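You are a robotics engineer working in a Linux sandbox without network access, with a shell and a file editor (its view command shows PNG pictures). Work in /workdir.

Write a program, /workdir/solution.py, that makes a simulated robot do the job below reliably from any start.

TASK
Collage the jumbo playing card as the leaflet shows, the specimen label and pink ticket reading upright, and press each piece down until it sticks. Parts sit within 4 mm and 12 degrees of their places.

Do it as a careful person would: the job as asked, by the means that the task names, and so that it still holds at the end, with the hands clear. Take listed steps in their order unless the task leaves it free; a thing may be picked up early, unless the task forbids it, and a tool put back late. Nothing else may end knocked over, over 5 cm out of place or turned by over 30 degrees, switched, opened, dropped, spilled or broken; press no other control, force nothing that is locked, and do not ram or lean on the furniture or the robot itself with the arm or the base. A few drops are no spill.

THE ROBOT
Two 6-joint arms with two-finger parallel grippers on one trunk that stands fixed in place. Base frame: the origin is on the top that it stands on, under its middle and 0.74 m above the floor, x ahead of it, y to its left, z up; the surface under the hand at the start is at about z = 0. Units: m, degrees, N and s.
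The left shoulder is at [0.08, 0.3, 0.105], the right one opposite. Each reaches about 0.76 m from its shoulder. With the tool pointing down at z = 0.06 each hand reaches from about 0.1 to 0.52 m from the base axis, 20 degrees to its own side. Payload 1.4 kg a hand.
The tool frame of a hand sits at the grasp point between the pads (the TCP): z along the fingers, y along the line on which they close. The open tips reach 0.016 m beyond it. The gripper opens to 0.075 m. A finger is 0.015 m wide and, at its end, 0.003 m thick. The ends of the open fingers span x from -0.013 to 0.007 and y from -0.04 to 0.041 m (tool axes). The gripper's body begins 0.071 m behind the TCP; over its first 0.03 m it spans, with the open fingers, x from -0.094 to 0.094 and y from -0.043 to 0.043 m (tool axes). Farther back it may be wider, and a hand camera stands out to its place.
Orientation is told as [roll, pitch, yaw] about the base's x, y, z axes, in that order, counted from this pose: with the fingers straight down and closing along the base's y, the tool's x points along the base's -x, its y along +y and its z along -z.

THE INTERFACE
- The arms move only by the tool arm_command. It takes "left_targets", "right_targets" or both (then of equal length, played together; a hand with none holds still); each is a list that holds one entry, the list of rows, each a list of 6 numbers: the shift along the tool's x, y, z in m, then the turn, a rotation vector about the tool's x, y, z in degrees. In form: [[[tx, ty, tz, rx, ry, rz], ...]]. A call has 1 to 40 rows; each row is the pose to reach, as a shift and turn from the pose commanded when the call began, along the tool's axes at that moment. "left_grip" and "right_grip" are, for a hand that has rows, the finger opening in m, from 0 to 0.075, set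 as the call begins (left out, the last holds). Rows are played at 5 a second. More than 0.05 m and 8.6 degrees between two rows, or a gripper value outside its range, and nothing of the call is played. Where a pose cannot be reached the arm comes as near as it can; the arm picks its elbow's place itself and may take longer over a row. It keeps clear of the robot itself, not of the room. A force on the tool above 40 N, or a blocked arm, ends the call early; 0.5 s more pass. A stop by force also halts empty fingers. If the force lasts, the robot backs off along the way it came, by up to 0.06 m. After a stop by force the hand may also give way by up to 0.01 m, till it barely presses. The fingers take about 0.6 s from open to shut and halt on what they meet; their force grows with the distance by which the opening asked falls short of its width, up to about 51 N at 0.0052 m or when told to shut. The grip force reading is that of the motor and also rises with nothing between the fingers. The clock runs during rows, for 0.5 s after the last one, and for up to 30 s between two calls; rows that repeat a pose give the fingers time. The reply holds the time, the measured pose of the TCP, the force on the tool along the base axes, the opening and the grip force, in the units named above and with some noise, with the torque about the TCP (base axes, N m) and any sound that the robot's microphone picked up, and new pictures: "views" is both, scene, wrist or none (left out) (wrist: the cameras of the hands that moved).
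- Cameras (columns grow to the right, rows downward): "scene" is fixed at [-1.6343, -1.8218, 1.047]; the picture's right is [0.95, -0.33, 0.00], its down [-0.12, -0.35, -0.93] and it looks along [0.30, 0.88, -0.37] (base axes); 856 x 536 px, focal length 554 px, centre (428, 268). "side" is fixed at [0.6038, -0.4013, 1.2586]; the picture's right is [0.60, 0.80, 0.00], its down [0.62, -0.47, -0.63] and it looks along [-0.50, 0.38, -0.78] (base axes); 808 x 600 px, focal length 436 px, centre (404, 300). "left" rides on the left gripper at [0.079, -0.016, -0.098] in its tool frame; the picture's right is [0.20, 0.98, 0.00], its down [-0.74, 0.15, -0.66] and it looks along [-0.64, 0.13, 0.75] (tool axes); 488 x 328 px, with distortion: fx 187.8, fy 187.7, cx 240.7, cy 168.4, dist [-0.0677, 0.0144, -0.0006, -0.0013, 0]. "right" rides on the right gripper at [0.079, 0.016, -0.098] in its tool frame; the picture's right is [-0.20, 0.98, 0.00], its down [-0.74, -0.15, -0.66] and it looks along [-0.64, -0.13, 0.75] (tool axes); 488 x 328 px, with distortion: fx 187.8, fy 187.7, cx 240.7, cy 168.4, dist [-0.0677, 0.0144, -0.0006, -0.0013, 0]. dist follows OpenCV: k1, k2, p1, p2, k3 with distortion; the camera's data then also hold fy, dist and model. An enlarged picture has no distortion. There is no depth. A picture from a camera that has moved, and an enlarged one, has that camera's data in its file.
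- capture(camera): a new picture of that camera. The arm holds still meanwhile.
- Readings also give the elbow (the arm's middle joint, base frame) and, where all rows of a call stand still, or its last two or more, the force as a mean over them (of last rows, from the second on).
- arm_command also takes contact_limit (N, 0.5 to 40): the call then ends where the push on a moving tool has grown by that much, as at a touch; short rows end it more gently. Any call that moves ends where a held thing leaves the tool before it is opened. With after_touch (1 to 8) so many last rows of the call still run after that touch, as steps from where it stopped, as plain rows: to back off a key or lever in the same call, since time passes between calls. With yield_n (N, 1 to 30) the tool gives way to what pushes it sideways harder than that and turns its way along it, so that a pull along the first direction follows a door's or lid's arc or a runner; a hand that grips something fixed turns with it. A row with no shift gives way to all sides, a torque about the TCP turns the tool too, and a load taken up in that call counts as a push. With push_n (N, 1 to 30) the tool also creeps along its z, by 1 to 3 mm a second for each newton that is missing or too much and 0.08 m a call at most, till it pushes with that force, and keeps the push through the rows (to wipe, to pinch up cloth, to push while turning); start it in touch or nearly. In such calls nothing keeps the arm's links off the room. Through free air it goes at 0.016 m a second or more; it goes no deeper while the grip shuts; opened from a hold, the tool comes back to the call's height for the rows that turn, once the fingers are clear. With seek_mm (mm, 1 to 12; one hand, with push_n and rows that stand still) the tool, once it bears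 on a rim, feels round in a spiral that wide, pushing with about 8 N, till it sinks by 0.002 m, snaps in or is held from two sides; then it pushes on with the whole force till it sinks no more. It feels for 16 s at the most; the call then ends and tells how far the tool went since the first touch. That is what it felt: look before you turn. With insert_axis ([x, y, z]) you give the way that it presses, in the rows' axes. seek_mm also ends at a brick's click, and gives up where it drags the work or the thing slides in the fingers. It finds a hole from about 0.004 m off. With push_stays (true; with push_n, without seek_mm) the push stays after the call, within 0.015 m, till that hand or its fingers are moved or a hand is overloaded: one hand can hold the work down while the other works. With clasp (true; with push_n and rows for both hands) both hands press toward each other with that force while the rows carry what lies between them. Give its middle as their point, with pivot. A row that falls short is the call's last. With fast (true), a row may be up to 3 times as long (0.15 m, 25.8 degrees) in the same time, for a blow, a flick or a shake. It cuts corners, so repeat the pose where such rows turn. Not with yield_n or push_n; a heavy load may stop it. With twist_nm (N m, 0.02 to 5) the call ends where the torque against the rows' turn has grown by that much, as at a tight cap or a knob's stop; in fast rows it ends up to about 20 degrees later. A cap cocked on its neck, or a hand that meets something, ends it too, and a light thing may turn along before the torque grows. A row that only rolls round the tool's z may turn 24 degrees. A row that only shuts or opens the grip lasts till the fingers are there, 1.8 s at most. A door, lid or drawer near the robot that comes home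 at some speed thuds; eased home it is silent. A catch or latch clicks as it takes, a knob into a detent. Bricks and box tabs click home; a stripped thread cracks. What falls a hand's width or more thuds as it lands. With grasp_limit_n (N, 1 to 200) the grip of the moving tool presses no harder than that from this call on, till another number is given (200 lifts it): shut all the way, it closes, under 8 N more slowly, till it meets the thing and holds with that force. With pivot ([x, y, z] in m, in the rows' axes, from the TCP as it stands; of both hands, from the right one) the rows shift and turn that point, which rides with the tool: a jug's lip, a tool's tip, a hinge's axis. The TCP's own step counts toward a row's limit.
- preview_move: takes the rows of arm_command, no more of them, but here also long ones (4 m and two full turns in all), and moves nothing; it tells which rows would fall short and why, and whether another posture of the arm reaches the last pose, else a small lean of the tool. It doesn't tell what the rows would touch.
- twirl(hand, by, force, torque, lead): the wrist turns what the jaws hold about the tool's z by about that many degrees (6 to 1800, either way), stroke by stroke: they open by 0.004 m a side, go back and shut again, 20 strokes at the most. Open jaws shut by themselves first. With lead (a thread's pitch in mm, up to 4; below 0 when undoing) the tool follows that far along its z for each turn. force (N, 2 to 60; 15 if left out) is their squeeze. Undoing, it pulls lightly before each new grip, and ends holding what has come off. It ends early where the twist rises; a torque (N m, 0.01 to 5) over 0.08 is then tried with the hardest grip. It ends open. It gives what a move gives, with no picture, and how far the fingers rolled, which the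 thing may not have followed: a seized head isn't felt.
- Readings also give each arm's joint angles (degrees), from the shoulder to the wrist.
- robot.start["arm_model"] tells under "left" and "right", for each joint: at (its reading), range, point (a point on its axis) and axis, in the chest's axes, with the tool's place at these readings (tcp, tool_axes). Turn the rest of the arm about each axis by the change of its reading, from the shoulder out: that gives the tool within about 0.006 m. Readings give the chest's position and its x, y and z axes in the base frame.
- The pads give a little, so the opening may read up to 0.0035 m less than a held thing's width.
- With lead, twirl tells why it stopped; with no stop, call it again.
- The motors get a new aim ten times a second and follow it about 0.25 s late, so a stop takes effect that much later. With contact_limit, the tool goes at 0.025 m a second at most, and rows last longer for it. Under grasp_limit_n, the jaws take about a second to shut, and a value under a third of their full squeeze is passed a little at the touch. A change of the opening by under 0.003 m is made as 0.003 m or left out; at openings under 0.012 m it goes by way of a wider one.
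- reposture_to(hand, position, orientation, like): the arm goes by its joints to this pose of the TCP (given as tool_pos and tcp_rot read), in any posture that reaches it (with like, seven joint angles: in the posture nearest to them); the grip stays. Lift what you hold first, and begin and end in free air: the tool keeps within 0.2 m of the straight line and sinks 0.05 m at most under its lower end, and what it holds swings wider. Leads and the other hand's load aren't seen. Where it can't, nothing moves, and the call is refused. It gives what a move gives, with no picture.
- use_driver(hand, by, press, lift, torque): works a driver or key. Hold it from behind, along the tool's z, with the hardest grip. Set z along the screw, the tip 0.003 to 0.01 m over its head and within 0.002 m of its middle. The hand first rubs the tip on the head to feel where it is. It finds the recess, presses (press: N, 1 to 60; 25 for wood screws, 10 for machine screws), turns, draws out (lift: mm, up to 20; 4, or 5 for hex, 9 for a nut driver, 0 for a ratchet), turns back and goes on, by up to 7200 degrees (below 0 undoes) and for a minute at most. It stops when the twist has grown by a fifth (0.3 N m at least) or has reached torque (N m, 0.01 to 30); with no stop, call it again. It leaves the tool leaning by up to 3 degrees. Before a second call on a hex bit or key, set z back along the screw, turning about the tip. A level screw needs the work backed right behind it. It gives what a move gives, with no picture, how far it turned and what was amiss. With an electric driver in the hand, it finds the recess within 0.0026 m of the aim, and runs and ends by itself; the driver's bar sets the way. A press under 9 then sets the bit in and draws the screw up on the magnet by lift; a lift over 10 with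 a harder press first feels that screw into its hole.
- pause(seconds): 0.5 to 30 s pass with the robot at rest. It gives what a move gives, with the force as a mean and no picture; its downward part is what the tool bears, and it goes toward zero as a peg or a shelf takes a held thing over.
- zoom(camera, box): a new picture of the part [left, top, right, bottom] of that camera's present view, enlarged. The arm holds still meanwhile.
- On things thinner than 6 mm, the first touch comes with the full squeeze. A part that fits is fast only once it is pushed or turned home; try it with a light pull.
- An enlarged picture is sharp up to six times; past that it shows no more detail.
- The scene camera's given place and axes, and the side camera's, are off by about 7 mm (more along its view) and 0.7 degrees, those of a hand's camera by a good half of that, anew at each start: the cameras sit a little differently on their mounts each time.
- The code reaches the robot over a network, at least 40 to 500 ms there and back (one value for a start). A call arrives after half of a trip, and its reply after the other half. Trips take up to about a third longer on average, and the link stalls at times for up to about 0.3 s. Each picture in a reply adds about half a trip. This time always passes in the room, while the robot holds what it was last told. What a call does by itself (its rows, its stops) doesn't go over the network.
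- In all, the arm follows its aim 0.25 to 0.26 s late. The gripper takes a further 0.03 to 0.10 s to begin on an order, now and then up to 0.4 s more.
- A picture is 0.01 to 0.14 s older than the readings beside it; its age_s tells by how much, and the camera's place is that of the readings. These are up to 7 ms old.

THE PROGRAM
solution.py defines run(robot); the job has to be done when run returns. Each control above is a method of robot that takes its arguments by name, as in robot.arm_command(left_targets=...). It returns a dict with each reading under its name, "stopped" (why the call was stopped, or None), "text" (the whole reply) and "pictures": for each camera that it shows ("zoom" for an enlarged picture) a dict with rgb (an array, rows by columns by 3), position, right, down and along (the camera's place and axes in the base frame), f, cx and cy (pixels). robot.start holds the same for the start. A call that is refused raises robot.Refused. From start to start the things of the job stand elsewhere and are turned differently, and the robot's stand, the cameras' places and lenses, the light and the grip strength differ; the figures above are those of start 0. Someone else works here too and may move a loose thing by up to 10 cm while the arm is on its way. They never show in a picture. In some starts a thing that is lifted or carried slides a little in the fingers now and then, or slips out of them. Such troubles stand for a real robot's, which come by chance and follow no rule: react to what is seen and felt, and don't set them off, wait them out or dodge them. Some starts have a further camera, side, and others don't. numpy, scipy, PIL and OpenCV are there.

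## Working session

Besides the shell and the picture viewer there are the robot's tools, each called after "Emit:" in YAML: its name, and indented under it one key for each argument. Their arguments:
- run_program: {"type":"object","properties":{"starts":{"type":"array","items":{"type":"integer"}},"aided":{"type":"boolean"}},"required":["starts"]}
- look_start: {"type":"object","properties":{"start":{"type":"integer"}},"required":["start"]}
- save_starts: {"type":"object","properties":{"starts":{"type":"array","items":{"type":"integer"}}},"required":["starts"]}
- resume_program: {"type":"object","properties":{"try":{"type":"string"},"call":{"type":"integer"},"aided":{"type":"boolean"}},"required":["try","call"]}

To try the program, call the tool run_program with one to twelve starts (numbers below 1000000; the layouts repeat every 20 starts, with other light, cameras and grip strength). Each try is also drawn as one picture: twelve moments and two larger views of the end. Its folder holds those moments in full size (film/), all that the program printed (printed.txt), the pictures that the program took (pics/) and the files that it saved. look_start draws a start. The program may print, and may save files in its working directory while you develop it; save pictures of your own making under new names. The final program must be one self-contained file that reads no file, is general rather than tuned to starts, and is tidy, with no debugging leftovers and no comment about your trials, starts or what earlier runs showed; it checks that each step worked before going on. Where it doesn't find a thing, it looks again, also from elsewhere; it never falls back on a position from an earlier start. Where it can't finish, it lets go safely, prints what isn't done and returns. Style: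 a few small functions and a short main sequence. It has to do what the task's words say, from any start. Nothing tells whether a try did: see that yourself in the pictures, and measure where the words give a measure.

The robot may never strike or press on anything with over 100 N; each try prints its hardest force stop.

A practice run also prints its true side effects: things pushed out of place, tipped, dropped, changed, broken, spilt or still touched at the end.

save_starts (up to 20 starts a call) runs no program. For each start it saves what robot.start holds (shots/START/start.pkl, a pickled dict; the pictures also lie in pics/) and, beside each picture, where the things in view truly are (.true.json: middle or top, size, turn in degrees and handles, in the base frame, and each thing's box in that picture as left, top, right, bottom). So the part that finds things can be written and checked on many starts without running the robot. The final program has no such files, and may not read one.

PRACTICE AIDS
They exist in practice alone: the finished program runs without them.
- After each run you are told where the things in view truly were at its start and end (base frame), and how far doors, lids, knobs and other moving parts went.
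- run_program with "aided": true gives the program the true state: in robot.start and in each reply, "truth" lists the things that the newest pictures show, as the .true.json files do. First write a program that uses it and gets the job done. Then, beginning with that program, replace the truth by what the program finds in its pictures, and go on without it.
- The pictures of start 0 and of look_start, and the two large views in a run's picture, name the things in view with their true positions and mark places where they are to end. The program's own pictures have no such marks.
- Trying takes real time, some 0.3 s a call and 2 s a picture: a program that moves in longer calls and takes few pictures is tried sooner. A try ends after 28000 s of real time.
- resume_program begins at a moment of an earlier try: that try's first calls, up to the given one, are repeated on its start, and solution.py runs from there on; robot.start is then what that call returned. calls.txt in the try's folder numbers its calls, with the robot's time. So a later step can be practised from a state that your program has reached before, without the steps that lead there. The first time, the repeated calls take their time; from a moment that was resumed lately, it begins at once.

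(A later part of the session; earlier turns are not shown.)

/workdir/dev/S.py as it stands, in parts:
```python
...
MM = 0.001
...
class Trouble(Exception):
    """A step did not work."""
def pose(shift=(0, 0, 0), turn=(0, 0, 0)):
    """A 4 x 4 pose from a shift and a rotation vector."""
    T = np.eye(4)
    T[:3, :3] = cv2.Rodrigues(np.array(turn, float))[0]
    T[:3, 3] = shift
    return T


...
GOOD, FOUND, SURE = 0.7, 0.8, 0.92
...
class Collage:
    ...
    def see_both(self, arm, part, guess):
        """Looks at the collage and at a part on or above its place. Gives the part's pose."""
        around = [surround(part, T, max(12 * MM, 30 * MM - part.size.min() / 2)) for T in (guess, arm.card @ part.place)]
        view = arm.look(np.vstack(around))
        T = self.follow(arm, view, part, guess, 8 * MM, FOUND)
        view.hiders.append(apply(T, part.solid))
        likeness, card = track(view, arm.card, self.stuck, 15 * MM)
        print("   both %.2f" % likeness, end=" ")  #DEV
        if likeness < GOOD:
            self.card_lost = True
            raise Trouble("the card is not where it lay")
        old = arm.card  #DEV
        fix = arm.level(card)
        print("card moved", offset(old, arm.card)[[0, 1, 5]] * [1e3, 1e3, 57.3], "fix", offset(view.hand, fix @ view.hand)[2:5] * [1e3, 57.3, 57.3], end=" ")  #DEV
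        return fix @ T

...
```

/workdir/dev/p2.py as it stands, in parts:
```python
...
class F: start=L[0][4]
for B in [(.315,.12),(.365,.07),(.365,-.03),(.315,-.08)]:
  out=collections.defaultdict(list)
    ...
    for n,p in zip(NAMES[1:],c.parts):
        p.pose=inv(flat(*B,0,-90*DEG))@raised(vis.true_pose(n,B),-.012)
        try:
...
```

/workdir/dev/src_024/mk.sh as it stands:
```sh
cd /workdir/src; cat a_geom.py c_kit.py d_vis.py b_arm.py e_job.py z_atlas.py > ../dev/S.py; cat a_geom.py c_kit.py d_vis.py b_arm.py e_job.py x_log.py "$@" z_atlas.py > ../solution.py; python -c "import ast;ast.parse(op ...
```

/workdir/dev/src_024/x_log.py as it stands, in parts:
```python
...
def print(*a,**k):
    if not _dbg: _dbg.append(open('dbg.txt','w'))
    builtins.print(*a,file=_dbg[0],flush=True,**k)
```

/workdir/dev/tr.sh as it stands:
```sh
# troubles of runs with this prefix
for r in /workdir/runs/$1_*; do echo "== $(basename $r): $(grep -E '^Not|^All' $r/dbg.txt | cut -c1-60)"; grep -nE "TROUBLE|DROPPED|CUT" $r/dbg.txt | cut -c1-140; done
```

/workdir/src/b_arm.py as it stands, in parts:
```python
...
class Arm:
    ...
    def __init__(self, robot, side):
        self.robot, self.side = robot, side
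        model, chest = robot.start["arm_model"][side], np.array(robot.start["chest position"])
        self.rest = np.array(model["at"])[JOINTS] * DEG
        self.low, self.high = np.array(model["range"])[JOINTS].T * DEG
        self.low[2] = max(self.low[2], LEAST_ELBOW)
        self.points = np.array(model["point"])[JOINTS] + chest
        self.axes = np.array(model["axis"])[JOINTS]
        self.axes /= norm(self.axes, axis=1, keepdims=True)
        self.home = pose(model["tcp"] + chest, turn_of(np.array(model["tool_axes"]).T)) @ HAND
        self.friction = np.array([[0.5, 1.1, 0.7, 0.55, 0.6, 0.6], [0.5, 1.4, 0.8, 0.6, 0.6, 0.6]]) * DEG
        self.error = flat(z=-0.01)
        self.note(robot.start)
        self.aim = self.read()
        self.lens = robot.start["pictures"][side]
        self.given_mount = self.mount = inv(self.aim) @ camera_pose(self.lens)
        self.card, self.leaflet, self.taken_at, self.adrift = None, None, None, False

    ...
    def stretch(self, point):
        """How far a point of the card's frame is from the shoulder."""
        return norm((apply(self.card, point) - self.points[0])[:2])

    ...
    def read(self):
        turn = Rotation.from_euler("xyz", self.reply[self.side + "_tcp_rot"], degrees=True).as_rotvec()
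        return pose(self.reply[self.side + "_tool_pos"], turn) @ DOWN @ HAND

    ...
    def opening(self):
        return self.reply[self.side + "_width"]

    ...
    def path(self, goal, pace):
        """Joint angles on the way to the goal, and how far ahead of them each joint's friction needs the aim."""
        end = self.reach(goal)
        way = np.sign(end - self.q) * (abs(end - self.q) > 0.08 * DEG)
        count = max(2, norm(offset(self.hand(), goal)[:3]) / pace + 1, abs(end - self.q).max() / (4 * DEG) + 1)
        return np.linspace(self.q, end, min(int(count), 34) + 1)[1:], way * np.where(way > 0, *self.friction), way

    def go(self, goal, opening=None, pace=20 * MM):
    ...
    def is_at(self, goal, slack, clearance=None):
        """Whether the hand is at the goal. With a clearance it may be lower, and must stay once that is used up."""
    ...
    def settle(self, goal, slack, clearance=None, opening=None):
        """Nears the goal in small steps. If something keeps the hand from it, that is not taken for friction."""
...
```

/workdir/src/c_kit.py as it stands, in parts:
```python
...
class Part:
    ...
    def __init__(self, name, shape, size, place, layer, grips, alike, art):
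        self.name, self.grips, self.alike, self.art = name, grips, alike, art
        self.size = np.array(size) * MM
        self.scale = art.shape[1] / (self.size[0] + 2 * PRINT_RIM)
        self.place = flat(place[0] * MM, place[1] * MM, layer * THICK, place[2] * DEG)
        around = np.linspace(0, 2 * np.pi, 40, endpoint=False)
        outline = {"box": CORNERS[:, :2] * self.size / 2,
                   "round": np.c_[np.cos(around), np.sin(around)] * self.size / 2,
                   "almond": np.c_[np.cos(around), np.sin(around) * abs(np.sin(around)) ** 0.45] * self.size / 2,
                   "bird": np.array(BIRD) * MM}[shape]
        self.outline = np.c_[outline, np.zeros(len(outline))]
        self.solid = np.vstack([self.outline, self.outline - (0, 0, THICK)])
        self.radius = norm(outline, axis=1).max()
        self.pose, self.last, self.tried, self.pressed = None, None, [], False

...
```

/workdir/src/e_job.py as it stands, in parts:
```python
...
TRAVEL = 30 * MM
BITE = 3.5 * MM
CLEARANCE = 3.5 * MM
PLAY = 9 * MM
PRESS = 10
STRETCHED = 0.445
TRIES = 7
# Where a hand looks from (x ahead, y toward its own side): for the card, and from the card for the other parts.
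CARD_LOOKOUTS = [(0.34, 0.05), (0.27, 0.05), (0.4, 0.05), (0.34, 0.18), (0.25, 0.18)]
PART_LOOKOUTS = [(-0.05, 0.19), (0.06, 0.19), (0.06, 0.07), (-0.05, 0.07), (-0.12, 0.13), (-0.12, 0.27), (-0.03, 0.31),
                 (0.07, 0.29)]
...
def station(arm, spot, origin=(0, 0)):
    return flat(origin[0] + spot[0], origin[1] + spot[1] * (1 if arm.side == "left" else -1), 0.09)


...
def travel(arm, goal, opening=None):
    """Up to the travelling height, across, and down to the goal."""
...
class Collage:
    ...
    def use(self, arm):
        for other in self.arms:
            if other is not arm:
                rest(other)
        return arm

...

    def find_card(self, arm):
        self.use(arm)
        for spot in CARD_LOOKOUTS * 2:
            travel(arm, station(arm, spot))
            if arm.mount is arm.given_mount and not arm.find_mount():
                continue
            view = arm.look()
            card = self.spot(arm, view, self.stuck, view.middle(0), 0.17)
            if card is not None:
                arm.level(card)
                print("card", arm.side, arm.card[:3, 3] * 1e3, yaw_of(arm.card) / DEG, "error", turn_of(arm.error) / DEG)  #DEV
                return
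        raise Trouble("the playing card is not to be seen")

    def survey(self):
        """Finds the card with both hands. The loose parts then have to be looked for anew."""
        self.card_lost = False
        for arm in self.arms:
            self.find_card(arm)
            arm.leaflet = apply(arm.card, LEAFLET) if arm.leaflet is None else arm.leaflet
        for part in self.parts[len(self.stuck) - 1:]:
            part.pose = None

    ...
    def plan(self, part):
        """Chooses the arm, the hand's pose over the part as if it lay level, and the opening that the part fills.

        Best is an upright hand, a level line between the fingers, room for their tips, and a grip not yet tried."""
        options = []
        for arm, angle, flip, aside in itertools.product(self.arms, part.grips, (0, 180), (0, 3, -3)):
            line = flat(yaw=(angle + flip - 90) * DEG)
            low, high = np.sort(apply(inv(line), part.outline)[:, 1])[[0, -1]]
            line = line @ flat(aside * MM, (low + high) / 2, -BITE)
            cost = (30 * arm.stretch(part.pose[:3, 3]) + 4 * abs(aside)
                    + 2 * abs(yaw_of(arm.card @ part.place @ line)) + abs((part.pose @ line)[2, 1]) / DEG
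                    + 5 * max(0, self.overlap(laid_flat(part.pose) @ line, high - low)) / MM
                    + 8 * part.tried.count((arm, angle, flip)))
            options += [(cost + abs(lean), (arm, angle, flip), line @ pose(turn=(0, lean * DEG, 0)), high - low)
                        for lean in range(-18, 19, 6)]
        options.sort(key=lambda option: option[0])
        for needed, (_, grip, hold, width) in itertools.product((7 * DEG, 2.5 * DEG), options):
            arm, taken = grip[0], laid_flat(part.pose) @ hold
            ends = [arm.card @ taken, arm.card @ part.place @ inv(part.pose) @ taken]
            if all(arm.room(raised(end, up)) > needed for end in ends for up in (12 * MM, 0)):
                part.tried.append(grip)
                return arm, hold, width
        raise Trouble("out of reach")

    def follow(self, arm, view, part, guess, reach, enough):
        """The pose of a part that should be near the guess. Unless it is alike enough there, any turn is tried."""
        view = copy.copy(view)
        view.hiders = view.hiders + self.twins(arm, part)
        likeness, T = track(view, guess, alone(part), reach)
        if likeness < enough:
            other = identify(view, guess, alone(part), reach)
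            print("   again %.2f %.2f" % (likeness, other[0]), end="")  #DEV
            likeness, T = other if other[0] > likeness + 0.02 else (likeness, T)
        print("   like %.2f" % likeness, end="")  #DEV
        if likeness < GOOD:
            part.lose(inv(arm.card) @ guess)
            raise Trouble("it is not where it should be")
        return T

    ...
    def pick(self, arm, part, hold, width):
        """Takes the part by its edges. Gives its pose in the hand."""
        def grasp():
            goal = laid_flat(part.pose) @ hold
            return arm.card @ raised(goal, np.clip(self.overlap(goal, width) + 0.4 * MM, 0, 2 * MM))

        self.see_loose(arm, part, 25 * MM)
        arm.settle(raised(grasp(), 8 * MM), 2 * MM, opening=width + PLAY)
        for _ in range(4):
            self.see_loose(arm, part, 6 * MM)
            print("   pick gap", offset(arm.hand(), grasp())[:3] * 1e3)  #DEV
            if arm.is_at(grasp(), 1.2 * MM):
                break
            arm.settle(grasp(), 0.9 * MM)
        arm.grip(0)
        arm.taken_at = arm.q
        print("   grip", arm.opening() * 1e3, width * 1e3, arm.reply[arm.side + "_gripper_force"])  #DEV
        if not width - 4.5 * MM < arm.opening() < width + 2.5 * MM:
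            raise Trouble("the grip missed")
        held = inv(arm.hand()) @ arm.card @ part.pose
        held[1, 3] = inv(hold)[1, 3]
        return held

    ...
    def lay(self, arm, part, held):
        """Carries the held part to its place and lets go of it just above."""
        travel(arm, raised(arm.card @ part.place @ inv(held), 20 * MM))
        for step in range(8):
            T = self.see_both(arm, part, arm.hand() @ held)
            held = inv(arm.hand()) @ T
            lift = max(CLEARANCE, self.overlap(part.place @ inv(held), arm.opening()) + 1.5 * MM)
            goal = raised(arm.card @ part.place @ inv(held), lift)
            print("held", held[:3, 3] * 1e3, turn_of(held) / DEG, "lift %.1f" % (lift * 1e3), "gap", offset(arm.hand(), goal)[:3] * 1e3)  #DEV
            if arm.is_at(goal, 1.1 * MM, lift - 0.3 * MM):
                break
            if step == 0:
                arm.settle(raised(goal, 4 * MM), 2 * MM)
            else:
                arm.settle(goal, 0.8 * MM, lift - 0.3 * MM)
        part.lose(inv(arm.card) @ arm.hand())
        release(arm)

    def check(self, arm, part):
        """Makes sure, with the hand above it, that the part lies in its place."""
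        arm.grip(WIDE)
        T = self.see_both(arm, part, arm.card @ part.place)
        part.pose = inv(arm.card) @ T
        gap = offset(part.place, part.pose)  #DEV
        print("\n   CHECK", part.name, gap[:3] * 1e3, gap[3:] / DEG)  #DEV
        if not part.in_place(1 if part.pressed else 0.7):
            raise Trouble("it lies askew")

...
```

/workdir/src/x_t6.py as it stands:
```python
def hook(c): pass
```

View /tmp/a.png

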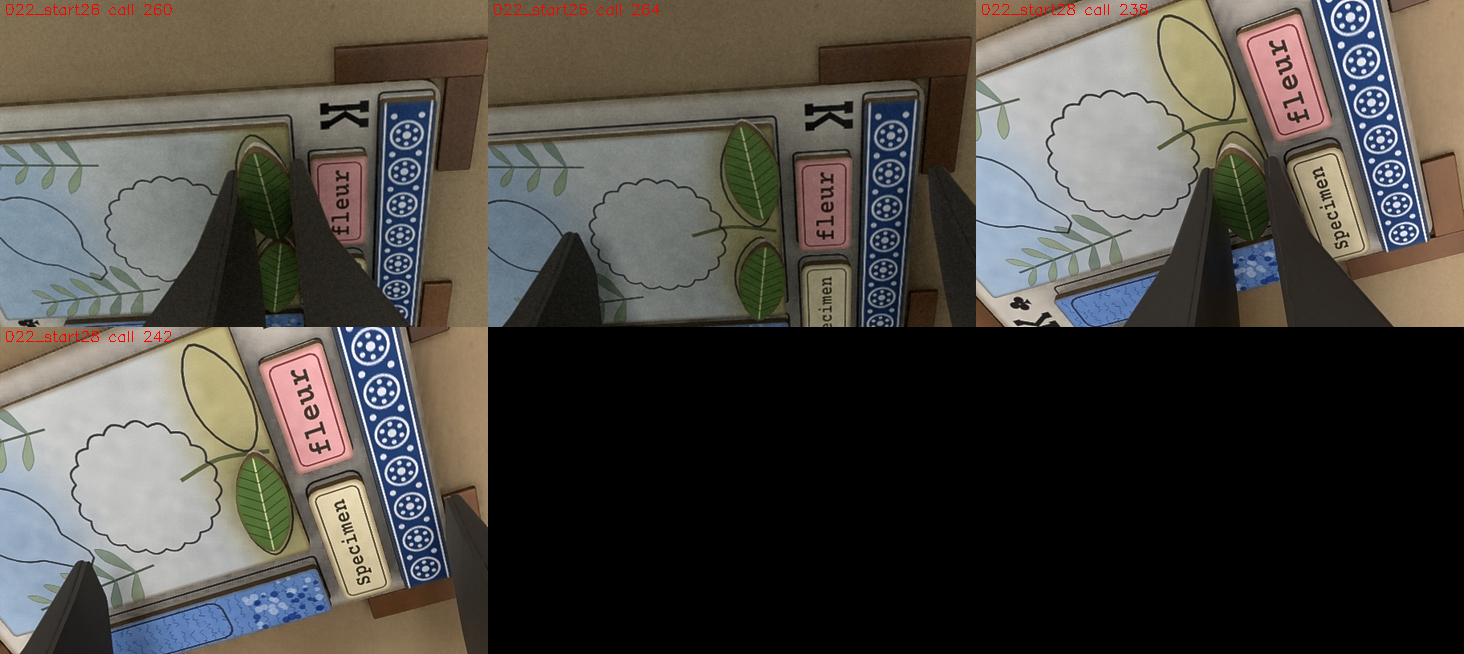

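```bash
cd /workdir/src; python - <<'E'
def sub(f,a,b):
    s=open(f).read(); assert s.count(a)==1,(f,a,s.count(a)); open(f,'w').write(s.replace(a,b))
f='e_job.py'
sub(f,'''BITE = 3.5 * MM
CLEARANCE = 3.5 * MM
''','''BITE = 3.2 * MM
CLEARANCE = 5 * MM
TOUCHING = 1.5 * MM
''')
sub(f,'''# Where a hand looks from (x ahead, y toward its own side): for the card, and from the card for the other parts.
CARD_LOOKOUTS = [(0.34, 0.05), (0.27, 0.05), (0.4, 0.05), (0.34, 0.18), (0.25, 0.18)]
''','''AHEAD = (0.34, 0)
# Where a hand looks from (x ahead, y toward its own side), counted from where the card is thought to lie.
CARD_LOOKOUTS = [(0, 0.05), (-0.07, 0.05), (0.06, 0.05), (0, 0.18), (-0.09, 0.18), (0, -0.04), (-0.09, -0.08)]
''')
sub(f,'''    def find_card(self, arm):
        self.use(arm)
        for spot in CARD_LOOKOUTS * 2:
            travel(arm, station(arm, spot))
''','''    def find_card(self, arm, origin):
        self.use(arm)
        for spot in CARD_LOOKOUTS:
            travel(arm, station(arm, spot, origin))
''')
sub(f,'''        self.card_lost = False
        for arm in self.arms:
            self.find_card(arm)
''','''        self.card_lost, origin = False, AHEAD
        for arm in self.arms:
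            self.find_card(arm, origin)
            origin = arm.card[:2, 3]
''')
sub(f,'''            cost = (30 * arm.stretch(part.pose[:3, 3]) + 4 * abs(aside)
''','''            cost = (30 * arm.stretch(part.pose[:3, 3]) + 300 * max(0, arm.stretch(part.place[:3, 3]) - STRETCHED)
                    + 4 * abs(aside)
''')
sub(f,'STRETCHED = 0.445','STRETCHED = 0.435')
sub(f,'''        arm.taken_at = arm.q
        print("   grip"''','''        print("   grip"''')
sub(f,'''            raise Trouble("the grip missed")
''','''            raise Trouble("the grip missed")
        arm.taken_at = arm.q
''')
sub(f,'''        if likeness < GOOD:
            self.card_lost = True
            raise Trouble("the card is not where it lay")
''','''        self.card_lost = likeness < GOOD or card[2, 3] > 12 * MM
        if self.card_lost:
            part.sticks |= likeness > GOOD
            raise Trouble("the card is not where it lay" if likeness < GOOD else "the card comes up with it")
''')
sub(f,'arm.opening()) + 1.5 * MM)','arm.opening()) + 2.5 * MM)')
sub(f,'if arm.is_at(goal, 1.1 * MM, lift - 0.3 * MM):','if arm.is_at(goal, 1.1 * MM, lift - TOUCHING):')
sub(f,'arm.settle(goal, 0.8 * MM, lift - 0.3 * MM)','arm.settle(goal, 0.8 * MM, lift - TOUCHING)')
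s=open(f).read().replace('part.pressed','part.sticks'); open(f,'w').write(s)
sub('c_kit.py','self.pressed','self.sticks')
f='b_arm.py'
sub(f,'''        return np.linspace(self.q, end, min(int(count), 34) + 1)[1:], way * np.where(way > 0, *self.friction), way
''','''        load = np.array([1, norm((goal[:3, 3] - self.points[0])[:2]) / 0.35, 1, 1, 1, 1])
        return np.linspace(self.q, end, min(int(count), 34) + 1)[1:], way * load * np.where(way > 0, *self.friction), way
''')
sub(f,'[[0.5, 1.1, 0.7, 0.55, 0.6, 0.6], [0.5, 1.4, 0.8, 0.6, 0.6, 0.6]]','[[0.5, 1.05, 0.7, 0.6, 0.6, 0.6], [0.5, 1.3, 0.9, 0.65, 0.6, 0.6]]')
E
sh mk.sh x_t6.py; cd ../dev; sed -i 's/p.pose=inv/p.tried=[]; p.pose=inv/' p2.py; sed -i "s/for B in \[/for B in [(.365,.02),/; s/range(8)/range(5)/" p2.py; timeout 550 python p2.py
```

```text
(0.365, 0.02) {'leaf1': ['r180 l6 r17'], 'finch': ['r136 l12 r22'], 'wing': ['l0 l18 r20'], 'sky': ['l90 l6 r17']}
(0.315, 0.12) {'finch': ['l41 l12 r22', 'l42 l6 r10'], 'yellow': ['r36 l6 r12', 'l144 l6 r8'], 'corn': ['l-72 l12 r7', 'l144 l6 r11', 'l90 l18 r18']}
(0.365, 0.07) {'leaf1': ['l0 l6 r17', 'l0 l6 r15', 'r180 l6 r13', 'l0 l6 r14', 'r180 l6 r22'], 'wing': ['l0 l6 r20', 'l0 l6 r19', 'l0 l6 r14', 'l0 l6 r17', 'l0 l6 r16'], 'finch': ['l42 l18 r17', 'r136 l12 r15', 'l42 l18 r16']}
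(0.365, -0.03) {'sky': ['l90 l6 r16', 'l90 l6 r22', 'l90 l6 r18', 'l90 l6 r13', 'l90 l6 r17']}
(0.315, -0.08) {'sky': ['r90 l12 r21', 'r90 l6 r15', 'r90 l18 r15', 'r90 l12 r17', 'r90 l12 r13'], 'lace': ['l0 l6 r19'], 'pink': ['l90 l6 r13', 'l90 l6 r13'], 'num': ['l0 l6 r15', 'l0 l6 r15']}
```

Emit:
run_program:
  starts: [42,44,83,48,52,55,56,41,63,62]

```text
start 42: the program ran to its end; ended at 802 s after 455 calls; force stops 0; side effects: none; picture: runs/027_start42/film.png
truly, at the start (base frame, m): sky panel middle [0.385, 0.26, 0.02], turned -90.0 degrees; blue script strip middle [0.385, 0.35, 0.02], turned -90.0 degrees; lace border middle [0.215, 0.285, 0.02], turned -90.0 degrees; finch cutout middle [0.4, -0.004, 0.02], turned -90.0 degrees; large cornflower middle [0.4, -0.085, 0.02], turned -90.0 degrees; king of clubs card middle [0.315, 0.12, 0.011], turned -90.0 degrees; collage project board middle [0.315, 0.12, 0.009], turned -90.0 degrees; collage leaflet middle [0.581, 0.107, 0.133], turned -89.0 degrees
truly, at the end (base frame, m): sky panel middle [0.328, 0.111, 0.014], turned -90.0 degrees; blue script strip middle [0.321, 0.151, 0.014], turned -90.0 degrees; lace border middle [0.261, 0.12, 0.014], turned -90.0 degrees; specimen label middle [0.276, 0.14, 0.014], turned -90.0 degrees; pink ticket middle [0.276, 0.107, 0.014], turned -90.0 degrees; finch cutout middle [0.352, 0.11, 0.018], turned -90.0 degrees; large cornflower middle [0.317, 0.112, 0.018], turned -90.0 degrees; leaf cutout middle [0.293, 0.124, 0.018], turned -98.0 degrees; leaf cutout middle [0.294, 0.096, 0.018], turned -82.0 degrees; bird number label middle [0.331, 0.151, 0.018], turned 0.0 degrees; wing cutout middle [0.351, 0.11, 0.022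], turned -50.0 degrees; small white flower middle [0.317, 0.111, 0.022], turned -90.0 degrees; yellow flower center middle [0.317, 0.112, 0.026], turned -90.0 degrees; king of clubs card middle [0.315, 0.119, 0.011], turned -90.0 degrees; collage project board middle [0.315, 0.12, 0.009], turned -90.0 degrees; collage leaflet middle [0.581, 0.107, 0.133], turned -89.0 degrees

start 44: the program ran to its end; ended at 853 s after 472 calls; force stops 0; side effects: none; picture: runs/027_start44/film.png
truly, at the start (base frame, m): sky panel middle [0.385, 0.26, 0.02], turned -90.0 degrees; blue script strip middle [0.385, 0.35, 0.02], turned -90.0 degrees; lace border middle [0.215, 0.285, 0.02], turned -90.0 degrees; specimen label middle [0.28, 0.26, 0.02], turned -90.0 degrees; finch cutout middle [0.4, -0.004, 0.02], turned -90.0 degrees; large cornflower middle [0.4, -0.085, 0.02], turned -90.0 degrees; leaf cutout middle [0.215, -0.075, 0.02], turned -90.0 degrees; bird number label middle [0.24, 0.4, 0.02], turned 0.0 degrees; small white flower middle [0.31, -0.075, 0.02], turned -90.0 degrees; king of clubs card middle [0.315, 0.12, 0.011], turned -90.0 degrees; collage project board middle [0.315, 0.12, 0.009], turned -90.0 degrees; collage leaflet middle [0.585, 0.12, 0.133], turned -90.0 degrees
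truly, at the end (base frame, m): sky panel middle [0.328, 0.112, 0.014], turned -90.0 degrees; blue script strip middle [0.32, 0.151, 0.014], turned -90.0 degrees; lace border middle [0.261, 0.12, 0.014], turned -90.0 degrees; specimen label middle [0.275, 0.141, 0.014], turned -90.0 degrees; pink ticket middle [0.276, 0.107, 0.014], turned -90.0 degrees; finch cutout middle [0.352, 0.111, 0.018], turned -90.0 degrees; large cornflower middle [0.316, 0.111, 0.018], turned -90.0 degrees; leaf cutout middle [0.293, 0.125, 0.018], turned -98.0 degrees; leaf cutout middle [0.292, 0.097, 0.018], turned -82.0 degrees; bird number label middle [0.331, 0.151, 0.018], turned 0.0 degrees; wing cutout middle [0.349, 0.11, 0.022], turned -50.0 degrees; small white flower middle [0.316, 0.112, 0.022], turned -90.0 degrees; yellow flower center middle [0.317, 0.111, 0.026], turned -90.0 degrees; king of clubs card middle [0.315, 0.119, 0.011], turned -90.0 degrees; collage project board middle [0.315, 0.12, 0.009], turned -90.0 degrees; collage leaflet middle [0.585, 0.12, 0.133], turned -90.0 degrees

start 83: the program ran to its end; ended at 1059 s after 518 calls; force stops 0; side effects: none; picture: runs/027_start83/film.png
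truly, at the start (base frame, m): sky panel middle [0.435, 0.21, 0.02], turned -90.0 degrees; blue script strip middle [0.435, 0.3, 0.02], turned -90.0 degrees; lace border middle [0.265, 0.235, 0.02], turned -90.0 degrees; specimen label middle [0.33, 0.21, 0.02], turned -90.0 degrees; pink ticket middle [0.33, 0.29, 0.02], turned -90.0 degrees; finch cutout middle [0.45, -0.054, 0.02], turned -90.0 degrees; large cornflower middle [0.45, -0.135, 0.02], turned -90.0 degrees; bird number label middle [0.29, 0.35, 0.02], turned 0.0 degrees; small white flower middle [0.36, -0.125, 0.02], turned -90.0 degrees; yellow flower center middle [0.36, -0.19, 0.02], turned -90.0 degrees; king of clubs card middle [0.365, 0.07, 0.011], turned -90.0 degrees; collage project board middle [0.365, 0.07, 0.009], turned -90.0 degrees; grooved wall middle [0.49, -0.264, -0.167], turned 90.0 degrees; collage leaflet middle [0.633, 0.089, 0.133], turned -89.0 degrees; theater project board middle [0.56, 0.07, -0.205], turned -90.0 degrees
truly, at the end (base frame, m): sky panel middle [0.377, 0.062, 0.014], turned -90.0 degrees; blue script strip middle [0.37, 0.101, 0.014], turned -90.0 degrees; lace border middle [0.311, 0.069, 0.014], turned -90.0 degrees; specimen label middle [0.326, 0.091, 0.014], turned -90.0 degrees; pink ticket middle [0.326, 0.057, 0.014], turned -89.0 degrees; finch cutout middle [0.403, 0.06, 0.018], turned -90.0 degrees; large cornflower middle [0.366, 0.061, 0.018], turned -90.0 degrees; leaf cutout middle [0.343, 0.073, 0.018], turned -98.0 degrees; leaf cutout middle [0.343, 0.046, 0.018], turned -82.0 degrees; bird number label middle [0.382, 0.101, 0.018], turned 0.0 degrees; wing cutout middle [0.4, 0.06, 0.022], turned -50.0 degrees; small white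 flower middle [0.366, 0.061, 0.022], turned -90.0 degrees; yellow flower center middle [0.366, 0.061, 0.026], turned -90.0 degrees; king of clubs card middle [0.365, 0.069, 0.011], turned -90.0 degrees; collage project board middle [0.365, 0.07, 0.009], turned -90.0 degrees; grooved wall middle [0.49, -0.264, -0.167], turned 90.0 degrees

start 48: the program ran to its end; ended at 920 s after 526 calls; force stops 0; side effects: none; picture: runs/027_start48/film.png
truly, at the start (base frame, m): sky panel middle [0.435, 0.11, 0.02], turned -90.0 degrees; blue script strip middle [0.435, 0.2, 0.02], turned -90.0 degrees; lace border middle [0.265, 0.135, 0.02], turned -90.0 degrees; specimen label middle [0.33, 0.11, 0.02], turned -90.0 degrees; pink ticket middle [0.33, 0.19, 0.02], turned -90.0 degrees; finch cutout middle [0.45, -0.154, 0.02], turned -90.0 degrees; large cornflower middle [0.45, -0.235, 0.02], turned -90.0 degrees; bird number label middle [0.29, 0.25, 0.02], turned 0.0 degrees; wing cutout middle [0.36, -0.155, 0.02], turned -70.0 degrees; small white flower middle [0.36, -0.225, 0.02], turned -90.0 degrees; yellow flower center middle [0.36, -0.29, 0.02], turned -90.0 degrees; king of clubs card middle [0.365, -0.03, 0.011], turned -90.0 degrees; collage project board middle [0.365, -0.03, 0.009], turned -90.0 degrees; collage leaflet middle [0.635, -0.03, 0.133], turned -90.0 degrees
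truly, at the end (base frame, m): sky panel middle [0.377, -0.037, 0.014], turned -90.0 degrees; blue script strip middle [0.37, 0.003, 0.014], turned -90.0 degrees; lace border middle [0.311, -0.03, 0.014], turned -90.0 degrees; specimen label middle [0.325, -0.008, 0.014], turned -90.0 degrees; pink ticket middle [0.326, -0.043, 0.014], turned -90.0 degrees; finch cutout middle [0.401, -0.038, 0.018], turned -90.0 degrees; large cornflower middle [0.366, -0.038, 0.018], turned -90.0 degrees; leaf cutout middle [0.342, -0.052, 0.018], turned -82.0 degrees; leaf cutout middle [0.342, -0.024, 0.018], turned -98.0 degrees; bird number label middle [0.381, 0.003, 0.018], turned 0.0 degrees; wing cutout middle [0.401, -0.038, 0.022], turned -50.0 degrees; small white flower middle [0.367, -0.038, 0.022], turned -90.0 degrees; yellow flower center middle [0.367, -0.037, 0.026], turned -90.0 degrees; king of clubs card middle [0.365, -0.029, 0.011], turned -90.0 degrees; collage project board middle [0.365, -0.03, 0.009], turned -90.0 degrees

start 52: the program ran to its end; ended at 856 s after 446 calls; force stops 0; side effects: none; picture: runs/027_start52/film.png
truly, at the start (base frame, m): sky panel middle [0.385, 0.06, 0.02], turned -90.0 degrees; blue script strip middle [0.385, 0.15, 0.02], turned -90.0 degrees; lace border middle [0.215, 0.085, 0.02], turned -90.0 degrees; specimen label middle [0.28, 0.06, 0.02], turned -90.0 degrees; finch cutout middle [0.4, -0.204, 0.02], turned -90.0 degrees; large cornflower middle [0.4, -0.285, 0.02], turned -90.0 degrees; leaf cutout middle [0.215, -0.275, 0.02], turned -90.0 degrees; bird number label middle [0.24, 0.2, 0.02], turned 0.0 degrees; small white flower middle [0.31, -0.275, 0.02], turned -90.0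 degrees; yellow flower center middle [0.31, -0.34, 0.02], turned -90.0 degrees; king of clubs card middle [0.315, -0.08, 0.011], turned -90.0 degrees; collage project board middle [0.315, -0.08, 0.009], turned -90.0 degrees; collage leaflet middle [0.585, -0.08, 0.133], turned -90.0 degrees
truly, at the end (base frame, m): sky panel middle [0.327, -0.087, 0.014], turned -90.0 degrees; blue script strip middle [0.32, -0.047, 0.014], turned -90.0 degrees; lace border middle [0.261, -0.079, 0.014], turned -90.0 degrees; specimen label middle [0.276, -0.058, 0.014], turned -90.0 degrees; pink ticket middle [0.275, -0.093, 0.014], turned -90.0 degrees; finch cutout middle [0.351, -0.088, 0.018], turned -90.0 degrees; large cornflower middle [0.316, -0.087, 0.018], turned -90.0 degrees; leaf cutout middle [0.292, -0.073, 0.018], turned -98.0 degrees; leaf cutout middle [0.292, -0.1, 0.018], turned -82.0 degrees; bird number label middle [0.332, -0.048, 0.018], turned 0.0 degrees; wing cutout middle [0.351, -0.089, 0.022], turned -50.0 degrees; small white flower middle [0.317, -0.088, 0.022], turned -90.0 degrees; yellow flower center middle [0.315, -0.087, 0.026], turned -90.0 degrees; king of clubs card middle [0.315, -0.079, 0.011], turned -90.0 degrees; collage project board middle [0.315, -0.08, 0.009], turned -90.0 degrees

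start 55: the program ran to its end; ended at 1440 s after 591 calls; force stops 0; side effects: none; picture: runs/027_start55/film.png
truly, at the start (base frame, m): sky panel middle [0.385, 0.21, 0.02], turned -90.0 degrees; blue script strip middle [0.385, 0.3, 0.02], turned -90.0 degrees; lace border middle [0.215, 0.235, 0.02], turned -90.0 degrees; finch cutout middle [0.4, -0.054, 0.02], turned -90.0 degrees; large cornflower middle [0.4, -0.135, 0.02], turned -90.0 degrees; bird number label middle [0.24, 0.35, 0.02], turned 0.0 degrees; small white flower middle [0.31, -0.125, 0.02], turned -90.0 degrees; king of clubs card middle [0.315, 0.07, 0.011], turned -90.0 degrees; collage project board middle [0.315, 0.07, 0.009], turned -90.0 degrees; collage leaflet middle [0.585, 0.07, 0.133], turned -90.0 degrees
truly, at the end (base frame, m): sky panel middle [0.329, 0.062, 0.014], turned -90.0 degrees; blue script strip middle [0.32, 0.101, 0.014], turned -90.0 degrees; lace border middle [0.261, 0.069, 0.014], turned -90.0 degrees; finch cutout middle [0.4, -0.054, 0.02], turned -90.0 degrees; large cornflower middle [0.4, -0.135, 0.02], turned -90.0 degrees; bird number label middle [0.24, 0.35, 0.02], turned 0.0 degrees; small white flower middle [0.31, -0.125, 0.02], turned -90.0 degrees; yellow flower center middle [0.31, -0.19, 0.02], turned -90.0 degrees; king of clubs card middle [0.315, 0.07, 0.011], turned -90.0 degrees; collage project board middle [0.315, 0.07, 0.009], turned -90.0 degrees

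start 56: the program ran to its end; ended at 775 s after 429 calls; force stops 0; side effects: none; picture: runs/027_start56/film.png
truly, at the start (base frame, m): sky panel middle [0.385, 0.16, 0.02], turned -90.0 degrees; blue script strip middle [0.385, 0.25, 0.02], turned -90.0 degrees; lace border middle [0.215, 0.185, 0.02], turned -90.0 degrees; finch cutout middle [0.4, -0.104, 0.02], turned -90.0 degrees; large cornflower middle [0.4, -0.185, 0.02], turned -90.0 degrees; small white flower middle [0.31, -0.175, 0.02], turned -90.0 degrees; king of clubs card middle [0.315, 0.02, 0.011], turned -90.0 degrees; collage project board middle [0.315, 0.02, 0.009], turned -90.0 degrees; collage leaflet middle [0.585, 0.02, 0.133], turned -90.0 degrees
truly, at the end (base frame, m): sky panel middle [0.328, 0.013, 0.014], turned -90.0 degrees; blue script strip middle [0.321, 0.052, 0.014], turned -90.0 degrees; lace border middle [0.261, 0.02, 0.014], turned -90.0 degrees; pink ticket middle [0.276, 0.008, 0.014], turned -90.0 degrees; finch cutout middle [0.352, 0.011, 0.018], turned -90.0 degrees; large cornflower middle [0.316, 0.012, 0.018], turned -90.0 degrees; leaf cutout middle [0.292, 0.026, 0.018], turned -98.0 degrees; leaf cutout middle [0.293, -0.002, 0.018], turned -82.0 degrees; bird number label middle [0.331, 0.052, 0.018], turned 0.0 degrees; wing cutout middle [0.351, 0.011, 0.022], turned -50.0 degrees; small white flower middle [0.316, 0.013, 0.022], turned -90.0 degrees; yellow flower center middle [0.316, 0.013, 0.026], turned -90.0 degrees; king of clubs card middle [0.314, 0.02, 0.011], turned -90.0 degrees; collage project board middle [0.315, 0.02, 0.009], turned -90.0 degrees

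start 41: the program ran to its end; ended at 957 s after 508 calls; force stops 0; side effects: none; picture: runs/027_start41/film.png
truly, at the start (base frame, m): sky panel middle [0.435, 0.16, 0.02], turned -90.0 degrees; blue script strip middle [0.435, 0.25, 0.02], turned -90.0 degrees; lace border middle [0.265, 0.185, 0.02], turned -90.0 degrees; specimen label middle [0.33, 0.16, 0.02], turned -90.0 degrees; pink ticket middle [0.33, 0.24, 0.02], turned -90.0 degrees; finch cutout middle [0.45, -0.104, 0.02], turned -90.0 degrees; large cornflower middle [0.45, -0.185, 0.02], turned -90.0 degrees; bird number label middle [0.29, 0.3, 0.02], turned 0.0 degrees; wing cutout middle [0.36, -0.105, 0.02], turned -70.0 degrees; small white flower middle [0.36, -0.175, 0.02], turned -90.0 degrees; yellow flower center middle [0.36, -0.24, 0.02], turned -90.0 degrees; king of clubs card middle [0.365, 0.02, 0.011], turned -90.0 degrees; collage project board middle [0.365, 0.02, 0.009], turned -90.0 degrees; grooved wall middle [0.49, -0.314, -0.167], turned 90.0 degrees; collage leaflet middle [0.63, 0.012, 0.133], turned -90.0 degrees
truly, at the end (base frame, m): sky panel middle [0.378, 0.011, 0.014], turned -90.0 degrees; blue script strip middle [0.37, 0.052, 0.014], turned -90.0 degrees; specimen label middle [0.326, 0.04, 0.014], turned -90.0 degrees; pink ticket middle [0.325, 0.006, 0.014], turned -90.0 degrees; finch cutout middle [0.401, 0.01, 0.018], turned -90.0 degrees; large cornflower middle [0.366, 0.011, 0.018], turned -90.0 degrees; leaf cutout middle [0.342, -0.004, 0.018], turned -82.0 degrees; leaf cutout middle [0.343, 0.026, 0.018], turned -98.0 degrees; bird number label middle [0.382, 0.051, 0.018], turned 0.0 degrees; wing cutout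 middle [0.401, 0.01, 0.022], turned -50.0 degrees; small white flower middle [0.366, 0.011, 0.022], turned -90.0 degrees; yellow flower center middle [0.366, 0.011, 0.026], turned -90.0 degrees; grooved wall middle [0.49, -0.314, -0.167], turned 90.0 degrees; collage project board middle [0.365, 0.02, 0.009], turned -90.0 degrees; king of clubs card middle [0.364, 0.019, 0.011], turned -90.0 degrees

start 63: the program ran to its end; ended at 1244 s after 561 calls; force stops 0; side effects: none; picture: runs/027_start63/film.png
truly, at the start (base frame, m): sky panel middle [0.435, 0.21, 0.02], turned -90.0 degrees; blue script strip middle [0.435, 0.3, 0.02], turned -90.0 degrees; specimen label middle [0.33, 0.21, 0.02], turned -90.0 degrees; pink ticket middle [0.33, 0.29, 0.02], turned -90.0 degrees; finch cutout middle [0.45, -0.054, 0.02], turned -90.0 degrees; large cornflower middle [0.45, -0.135, 0.02], turned -90.0 degrees; bird number label middle [0.29, 0.35, 0.02], turned 0.0 degrees; wing cutout middle [0.36, -0.055, 0.02], turned -70.0 degrees; small white flower middle [0.36, -0.125, 0.02], turned -90.0 degrees; yellow flower center middle [0.36, -0.19, 0.02], turned -90.0 degrees; king of clubs card middle [0.365, 0.07, 0.011], turned -90.0 degrees; collage project board middle [0.365, 0.07, 0.009], turned -90.0 degrees; collage leaflet middle [0.633, 0.089, 0.133], turned -89.0 degrees
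truly, at the end (base frame, m): sky panel middle [0.379, 0.062, 0.014], turned -90.0 degrees; blue script strip middle [0.37, 0.101, 0.014], turned -90.0 degrees; specimen label middle [0.326, 0.091, 0.014], turned -90.0 degrees; pink ticket middle [0.326, 0.056, 0.014], turned -90.0 degrees; finch cutout middle [0.401, 0.06, 0.018], turned -90.0 degrees; large cornflower middle [0.366, 0.062, 0.018], turned -90.0 degrees; leaf cutout middle [0.342, 0.077, 0.018], turned -98.0 degrees; leaf cutout middle [0.343, 0.046, 0.018], turned -82.0 degrees; bird number label middle [0.381, 0.101, 0.018], turned 0.0 degrees; wing cutout middle [0.4, 0.061, 0.022], turned -50.0 degrees; small white flower middle [0.366, 0.061, 0.022], turned -90.0 degrees; yellow flower center middle [0.366, 0.061, 0.026], turned -90.0 degrees; king of clubs card middle [0.365, 0.069, 0.011], turned -90.0 degrees; collage project board middle [0.365, 0.07, 0.009], turned -90.0 degrees

start 62: the program ran to its end; ended at 1126 s after 577 calls; force stops 0; side effects: none; picture: runs/027_start62/film.png
truly, at the start (base frame, m): sky panel middle [0.385, 0.26, 0.02], turned -90.0 degrees; blue script strip middle [0.385, 0.35, 0.02], turned -90.0 degrees; lace border middle [0.215, 0.285, 0.02], turned -90.0 degrees; finch cutout middle [0.4, -0.004, 0.02], turned -90.0 degrees; large cornflower middle [0.4, -0.085, 0.02], turned -90.0 degrees; small white flower middle [0.31, -0.075, 0.02], turned -90.0 degrees; king of clubs card middle [0.315, 0.12, 0.011], turned -90.0 degrees; collage project board middle [0.315, 0.12, 0.009], turned -90.0 degrees; collage leaflet middle [0.581, 0.107, 0.133], turned -89.0 degrees
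truly, at the end (base frame, m): sky panel middle [0.328, 0.112, 0.014], turned -90.0 degrees; blue script strip middle [0.321, 0.15, 0.014], turned -90.0 degrees; lace border middle [0.26, 0.12, 0.014], turned -90.0 degrees; specimen label middle [0.276, 0.14, 0.014], turned -90.0 degrees; finch cutout middle [0.353, 0.111, 0.018], turned -90.0 degrees; large cornflower middle [0.317, 0.111, 0.018], turned -90.0 degrees; leaf cutout middle [0.311, 0.062, 0.012], turned 72.0 degrees; leaf cutout middle [0.293, 0.098, 0.018], turned -82.0 degrees; bird number label middle [0.332, 0.15, 0.018], turned 0.0 degrees; wing cutout middle [0.35, 0.11, 0.022], turned -50.0 degrees; small white flower middle [0.317, 0.112, 0.022], turned -90.0 degrees; yellow flower center middle [0.316, 0.11, 0.026], turned -90.0 degrees; king of clubs card middle [0.315, 0.119, 0.011], turned -90.0 degrees; collage project board middle [0.315, 0.12, 0.009], turned -90.0 degrees; collage leaflet middle [0.581, 0.107, 0.133], turned -89.0 degrees
```

```bash
cd /workdir/dev; sh tr.sh 027
```

```text
== 027_start41: All pieces are in their places and pressed down.
155:CUT stopped in row 6 (right hand): the held thing left the tool; the commanded pose is now the measured one t: 569.6
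163:TROUBLE finch stopped in row 6 (right hand): the held thing left the tool; the commanded pose is now the measured one call 320
164:CUT None t: 574.9
== 027_start42: All pieces are in their places and pressed down.
== 027_start44: All pieces are in their places and pressed down.
130:TROUBLE leaf it lies askew call 243
== 027_start48: All pieces are in their places and pressed down.
== 027_start52: All pieces are in their places and pressed down.
== 027_start55: Not done: specimen label, leaf, leaf, cornflower, finch, win
85:CUT stopped in row 5 (left hand): the held thing left the tool; the commanded pose is now the measured one t: 343.4
94:TROUBLE specimen label stopped in row 5 (left hand): the held thing left the tool; the commanded pose is now the measured one call 171
101:TROUBLE specimen label it is not where it should be call 190
141:TROUBLE specimen label it is not to be seen call 279
169:TROUBLE specimen label it is not to be seen call 357
198:TROUBLE specimen label it is not to be seen call 436
226:TROUBLE specimen label it is not to be seen call 514
253:TROUBLE specimen label it is not to be seen call 591
== 027_start56: All pieces are in their places and pressed down.
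== 027_start62: All pieces are in their places and pressed down.
125:CUT stopped in row 8 (left hand): the held thing left the tool; the commanded pose is now the measured one t: 433.0
134:TROUBLE leaf stopped in row 8 (left hand): the held thing left the tool; the commanded pose is now the measured one call 240
140:TROUBLE leaf it is not where it should be call 252
144:TROUBLE leaf it is not where it should be call 257
149:TROUBLE leaf it is not where it should be call 263
160:TROUBLE leaf the card is not where it lay call 284
169:TROUBLE leaf it is not where it should be call 308
== 027_start63: All pieces are in their places and pressed down.
107:CUT stopped in row 3 (left hand): the held thing left the tool; the commanded pose is now the measured one t: 433.1
116:TROUBLE leaf stopped in row 3 (left hand): the held thing left the tool; the commanded pose is now the measured one call 199
148:TROUBLE leaf it lies askew call 279
== 027_start83: All pieces are in their places and pressed down.
133:TROUBLE leaf it lies askew call 267
```

```bash
cd /workdir/runs; F='s/card moved//; /^left_/d'; sed -n 148,172p 027_start41/dbg.txt | sed -e "$F" | cut -c1-170; echo =====55; sed -n 76,118p 027_start55/dbg.txt | sed -e "$F" | cut -c1-170; echo ====63;  sed -n 98,125p 027_start63/dbg.txt | sed -e "$F" | cut -c1-170
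```

```text
   CHECK cornflower [ 0.2 -0.   0.1] [-0.2  0.1 -0.2]
finch right [ 0.  0. 42.] call 306
   like 0.97   loose [ 451.  -105.     7.8] -89.3 tilt 0.1 moved [ 0.5 -2.9  0.1]
   like 0.97   loose [ 451.1 -104.6    7.7] -89.3 tilt 0.1 moved [ 0.   0.4 -0.1]
   pick gap [ 0.4  0.9 -8.3]
   like 0.96   loose [ 451.2 -104.2    7.6] -89.3 tilt 0.1 moved [ 0.1  0.4 -0.1]
   pick gap [0.  0.9 0.9]
CUT stopped in row 6 (right hand): the held thing left the tool; the commanded pose is now the measured one t: 569.6
finch: stopped in row 6 (right hand): the held thing left the tool; the commanded pose is now the measured one
TROUBLE finch stopped in row 6 (right hand): the held thing left the tool; the commanded pose is now the measured one call 320
CUT None t: 574.9
finch right [  -0.   -0. -138.] call 326
=====55
   like 0.98   both 0.98  [ 0.2 -0.1  0.1] fix [-0.5  0.  -0.1] 
   CHECK pink ticket [ 0.1 -0.1  0. ] [0.1 0.  0.4]
specimen label left [ 0.  0. 90.] call 162
   like 0.98   loose [279.5 206.3   8.9] -88.4 tilt 0.1 moved [-0.8 -0.9 -0.3]
   like 0.97   loose [279.2 205.7   8.8] -88.5 tilt 0.1 moved [-0.3 -0.6 -0.1]
   pick gap [ 1.2 -1.6 -7.7]
   like 0.97   loose [279.2 205.7   8.9] -88.5 tilt 0.1 moved [-0.1 -0.1  0. ]
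   pick gap [ 0.3 -0.3 -0.5]
   grip 33.300000000000004 34.0 13.3
CUT stopped in row 5 (left hand): the held thing left the tool; the commanded pose is now the measured one t: 343.4
specimen label: stopped in row 5 (left hand): the held thing left the tool; the commanded pose is now the measured one
TROUBLE specimen label stopped in row 5 (left hand): the held thing left the tool; the commanded pose is now the measured one call 171
  spot specimen label 0.84 0.39 [289.2 208.7   4.7] -88.9 1.4
  spot specimen label 0.29 0.21 [345.4 210.4   3.1] 93.2 2.9
  spot specimen label 0.41 0.18 [346.4 196.7  -8.4] 164.6 14.5
  spot specimen label 0.34 0.92 [213.3 235.2   9.3] 92.2 0.5
specimen label left [0. 0. 0.] call 188
   again 0.38 0.36   like 0.38specimen label: it is not where it should be
TROUBLE specimen label it is not where it should be call 190
  spot specimen label 0.51 0.59 [148.5 266.7  22.3] -81.6 3.7
  spot specimen label 0.43 0.27 [144.2 267.3  29.3] 170.7 6.6
  spot specimen label 0.43 0.58 [153.2 246.5  10.2] -83.6 1.1
  spot specimen label 0.25 0.44 [209.9 239.7   4.6] -88.5 0.9
  spot specimen label 0.25 0.43 [210.4 220.1   4.7] -88.0 1.2
  spot specimen label 0.24 0.30 [282.4 187.9   6.7] 10.8 0.6
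  spot specimen label 0.56 0.32 [330.4  94.9  14. ] -178.6 2.1
  spot specimen label 0.51 0.21 [354.8  45.2   3.8] 166.7 1.7
  spot specimen label 0.49 0.43 [309.7  85.   13.5] 1.8 1.9
  spot specimen label 0.24 0.24 [370.6  12.5   7.8] 8.1 0.5
  spot specimen label 0.24 0.44 [314.5  29.6   5.7] 1.3 0.3
  spot specimen label 0.83 0.36 [288.5 207.3   8.3] -88.6 2.3
  spot finch 0.45 0.19 [358.9 122.8  11. ] -63.9 7.9
  spot white flower 0.49 0.14 [298.9 213.1  13.2] 32.8 10.5
  spot specimen label 0.53 0.17 [ 149.6 -275.     8.2] 172.9 5.7
  spot leaf 0.97 0.97 [217.7 -57.7   5.4] -89.7 6.0
  spot leaf 0.96 0.97 [ 216.4 -128.5   10.1] -90.9 11.1
====63
  spot white flower 0.83 0.95 [ 360.6 -118.3    8.4] -88.0 0.5
  spot yellow centre 0.73 0.96 [ 362.9 -183.3    8.7] -88.1 0.6
leaf left [0. 0. 0.] call 188
   like 0.98   loose [260.9 -73.2  15.1] -91.6 tilt 0.0 moved [ 4.2 -9.7  8.1]
   like 0.98   loose [260.6 -73.5  15. ] -91.7 tilt 0.1 moved [-0.4 -0.3 -0.1]
   pick gap [ 0.5  0.9 -7.7]
   like 0.98   loose [260.2 -73.3  14.5] -91.7 tilt 0.1 moved [-0.4  0.2 -0.4]
   pick gap [ 0.2  0.8 -1. ]
   grip 11.0 12.0 16.4
CUT stopped in row 3 (left hand): the held thing left the tool; the commanded pose is now the measured one t: 433.1
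leaf: stopped in row 3 (left hand): the held thing left the tool; the commanded pose is now the measured one
TROUBLE leaf stopped in row 3 (left hand): the held thing left the tool; the commanded pose is now the measured one call 199
  spot leaf 0.92 0.98 [266.6 -48.3  10. ] -89.5 5.5
leaf left [0. 0. 0.] call 208
   like 0.98   loose [264.  -72.9  14.6] -93.1 tilt 0.0 moved [  3.9 -12.2   4.5]
   like 0.98   loose [263.1 -73.3  14.7] -93.2 tilt 0.0 moved [-0.8 -0.4  0.1]
   pick gap [-0.7 -0.9 -5.9]
   like 0.98   loose [262.7 -72.9  14.6] -93.2 tilt 0.0 moved [-0.4  0.4 -0. ]
   pick gap [-0.8  0.4 -0.2]
   grip 11.0 12.0 18.1
   like 0.94   both 0.97  [-0.8 -4.3  0. ] fix [-0.3  0.2 -0.4] held [-0.4 -0.4  3. ] [-0.1  0.1 -1.6] lift 5.0 gap [ -1.1  -3.6 -15.1]
```

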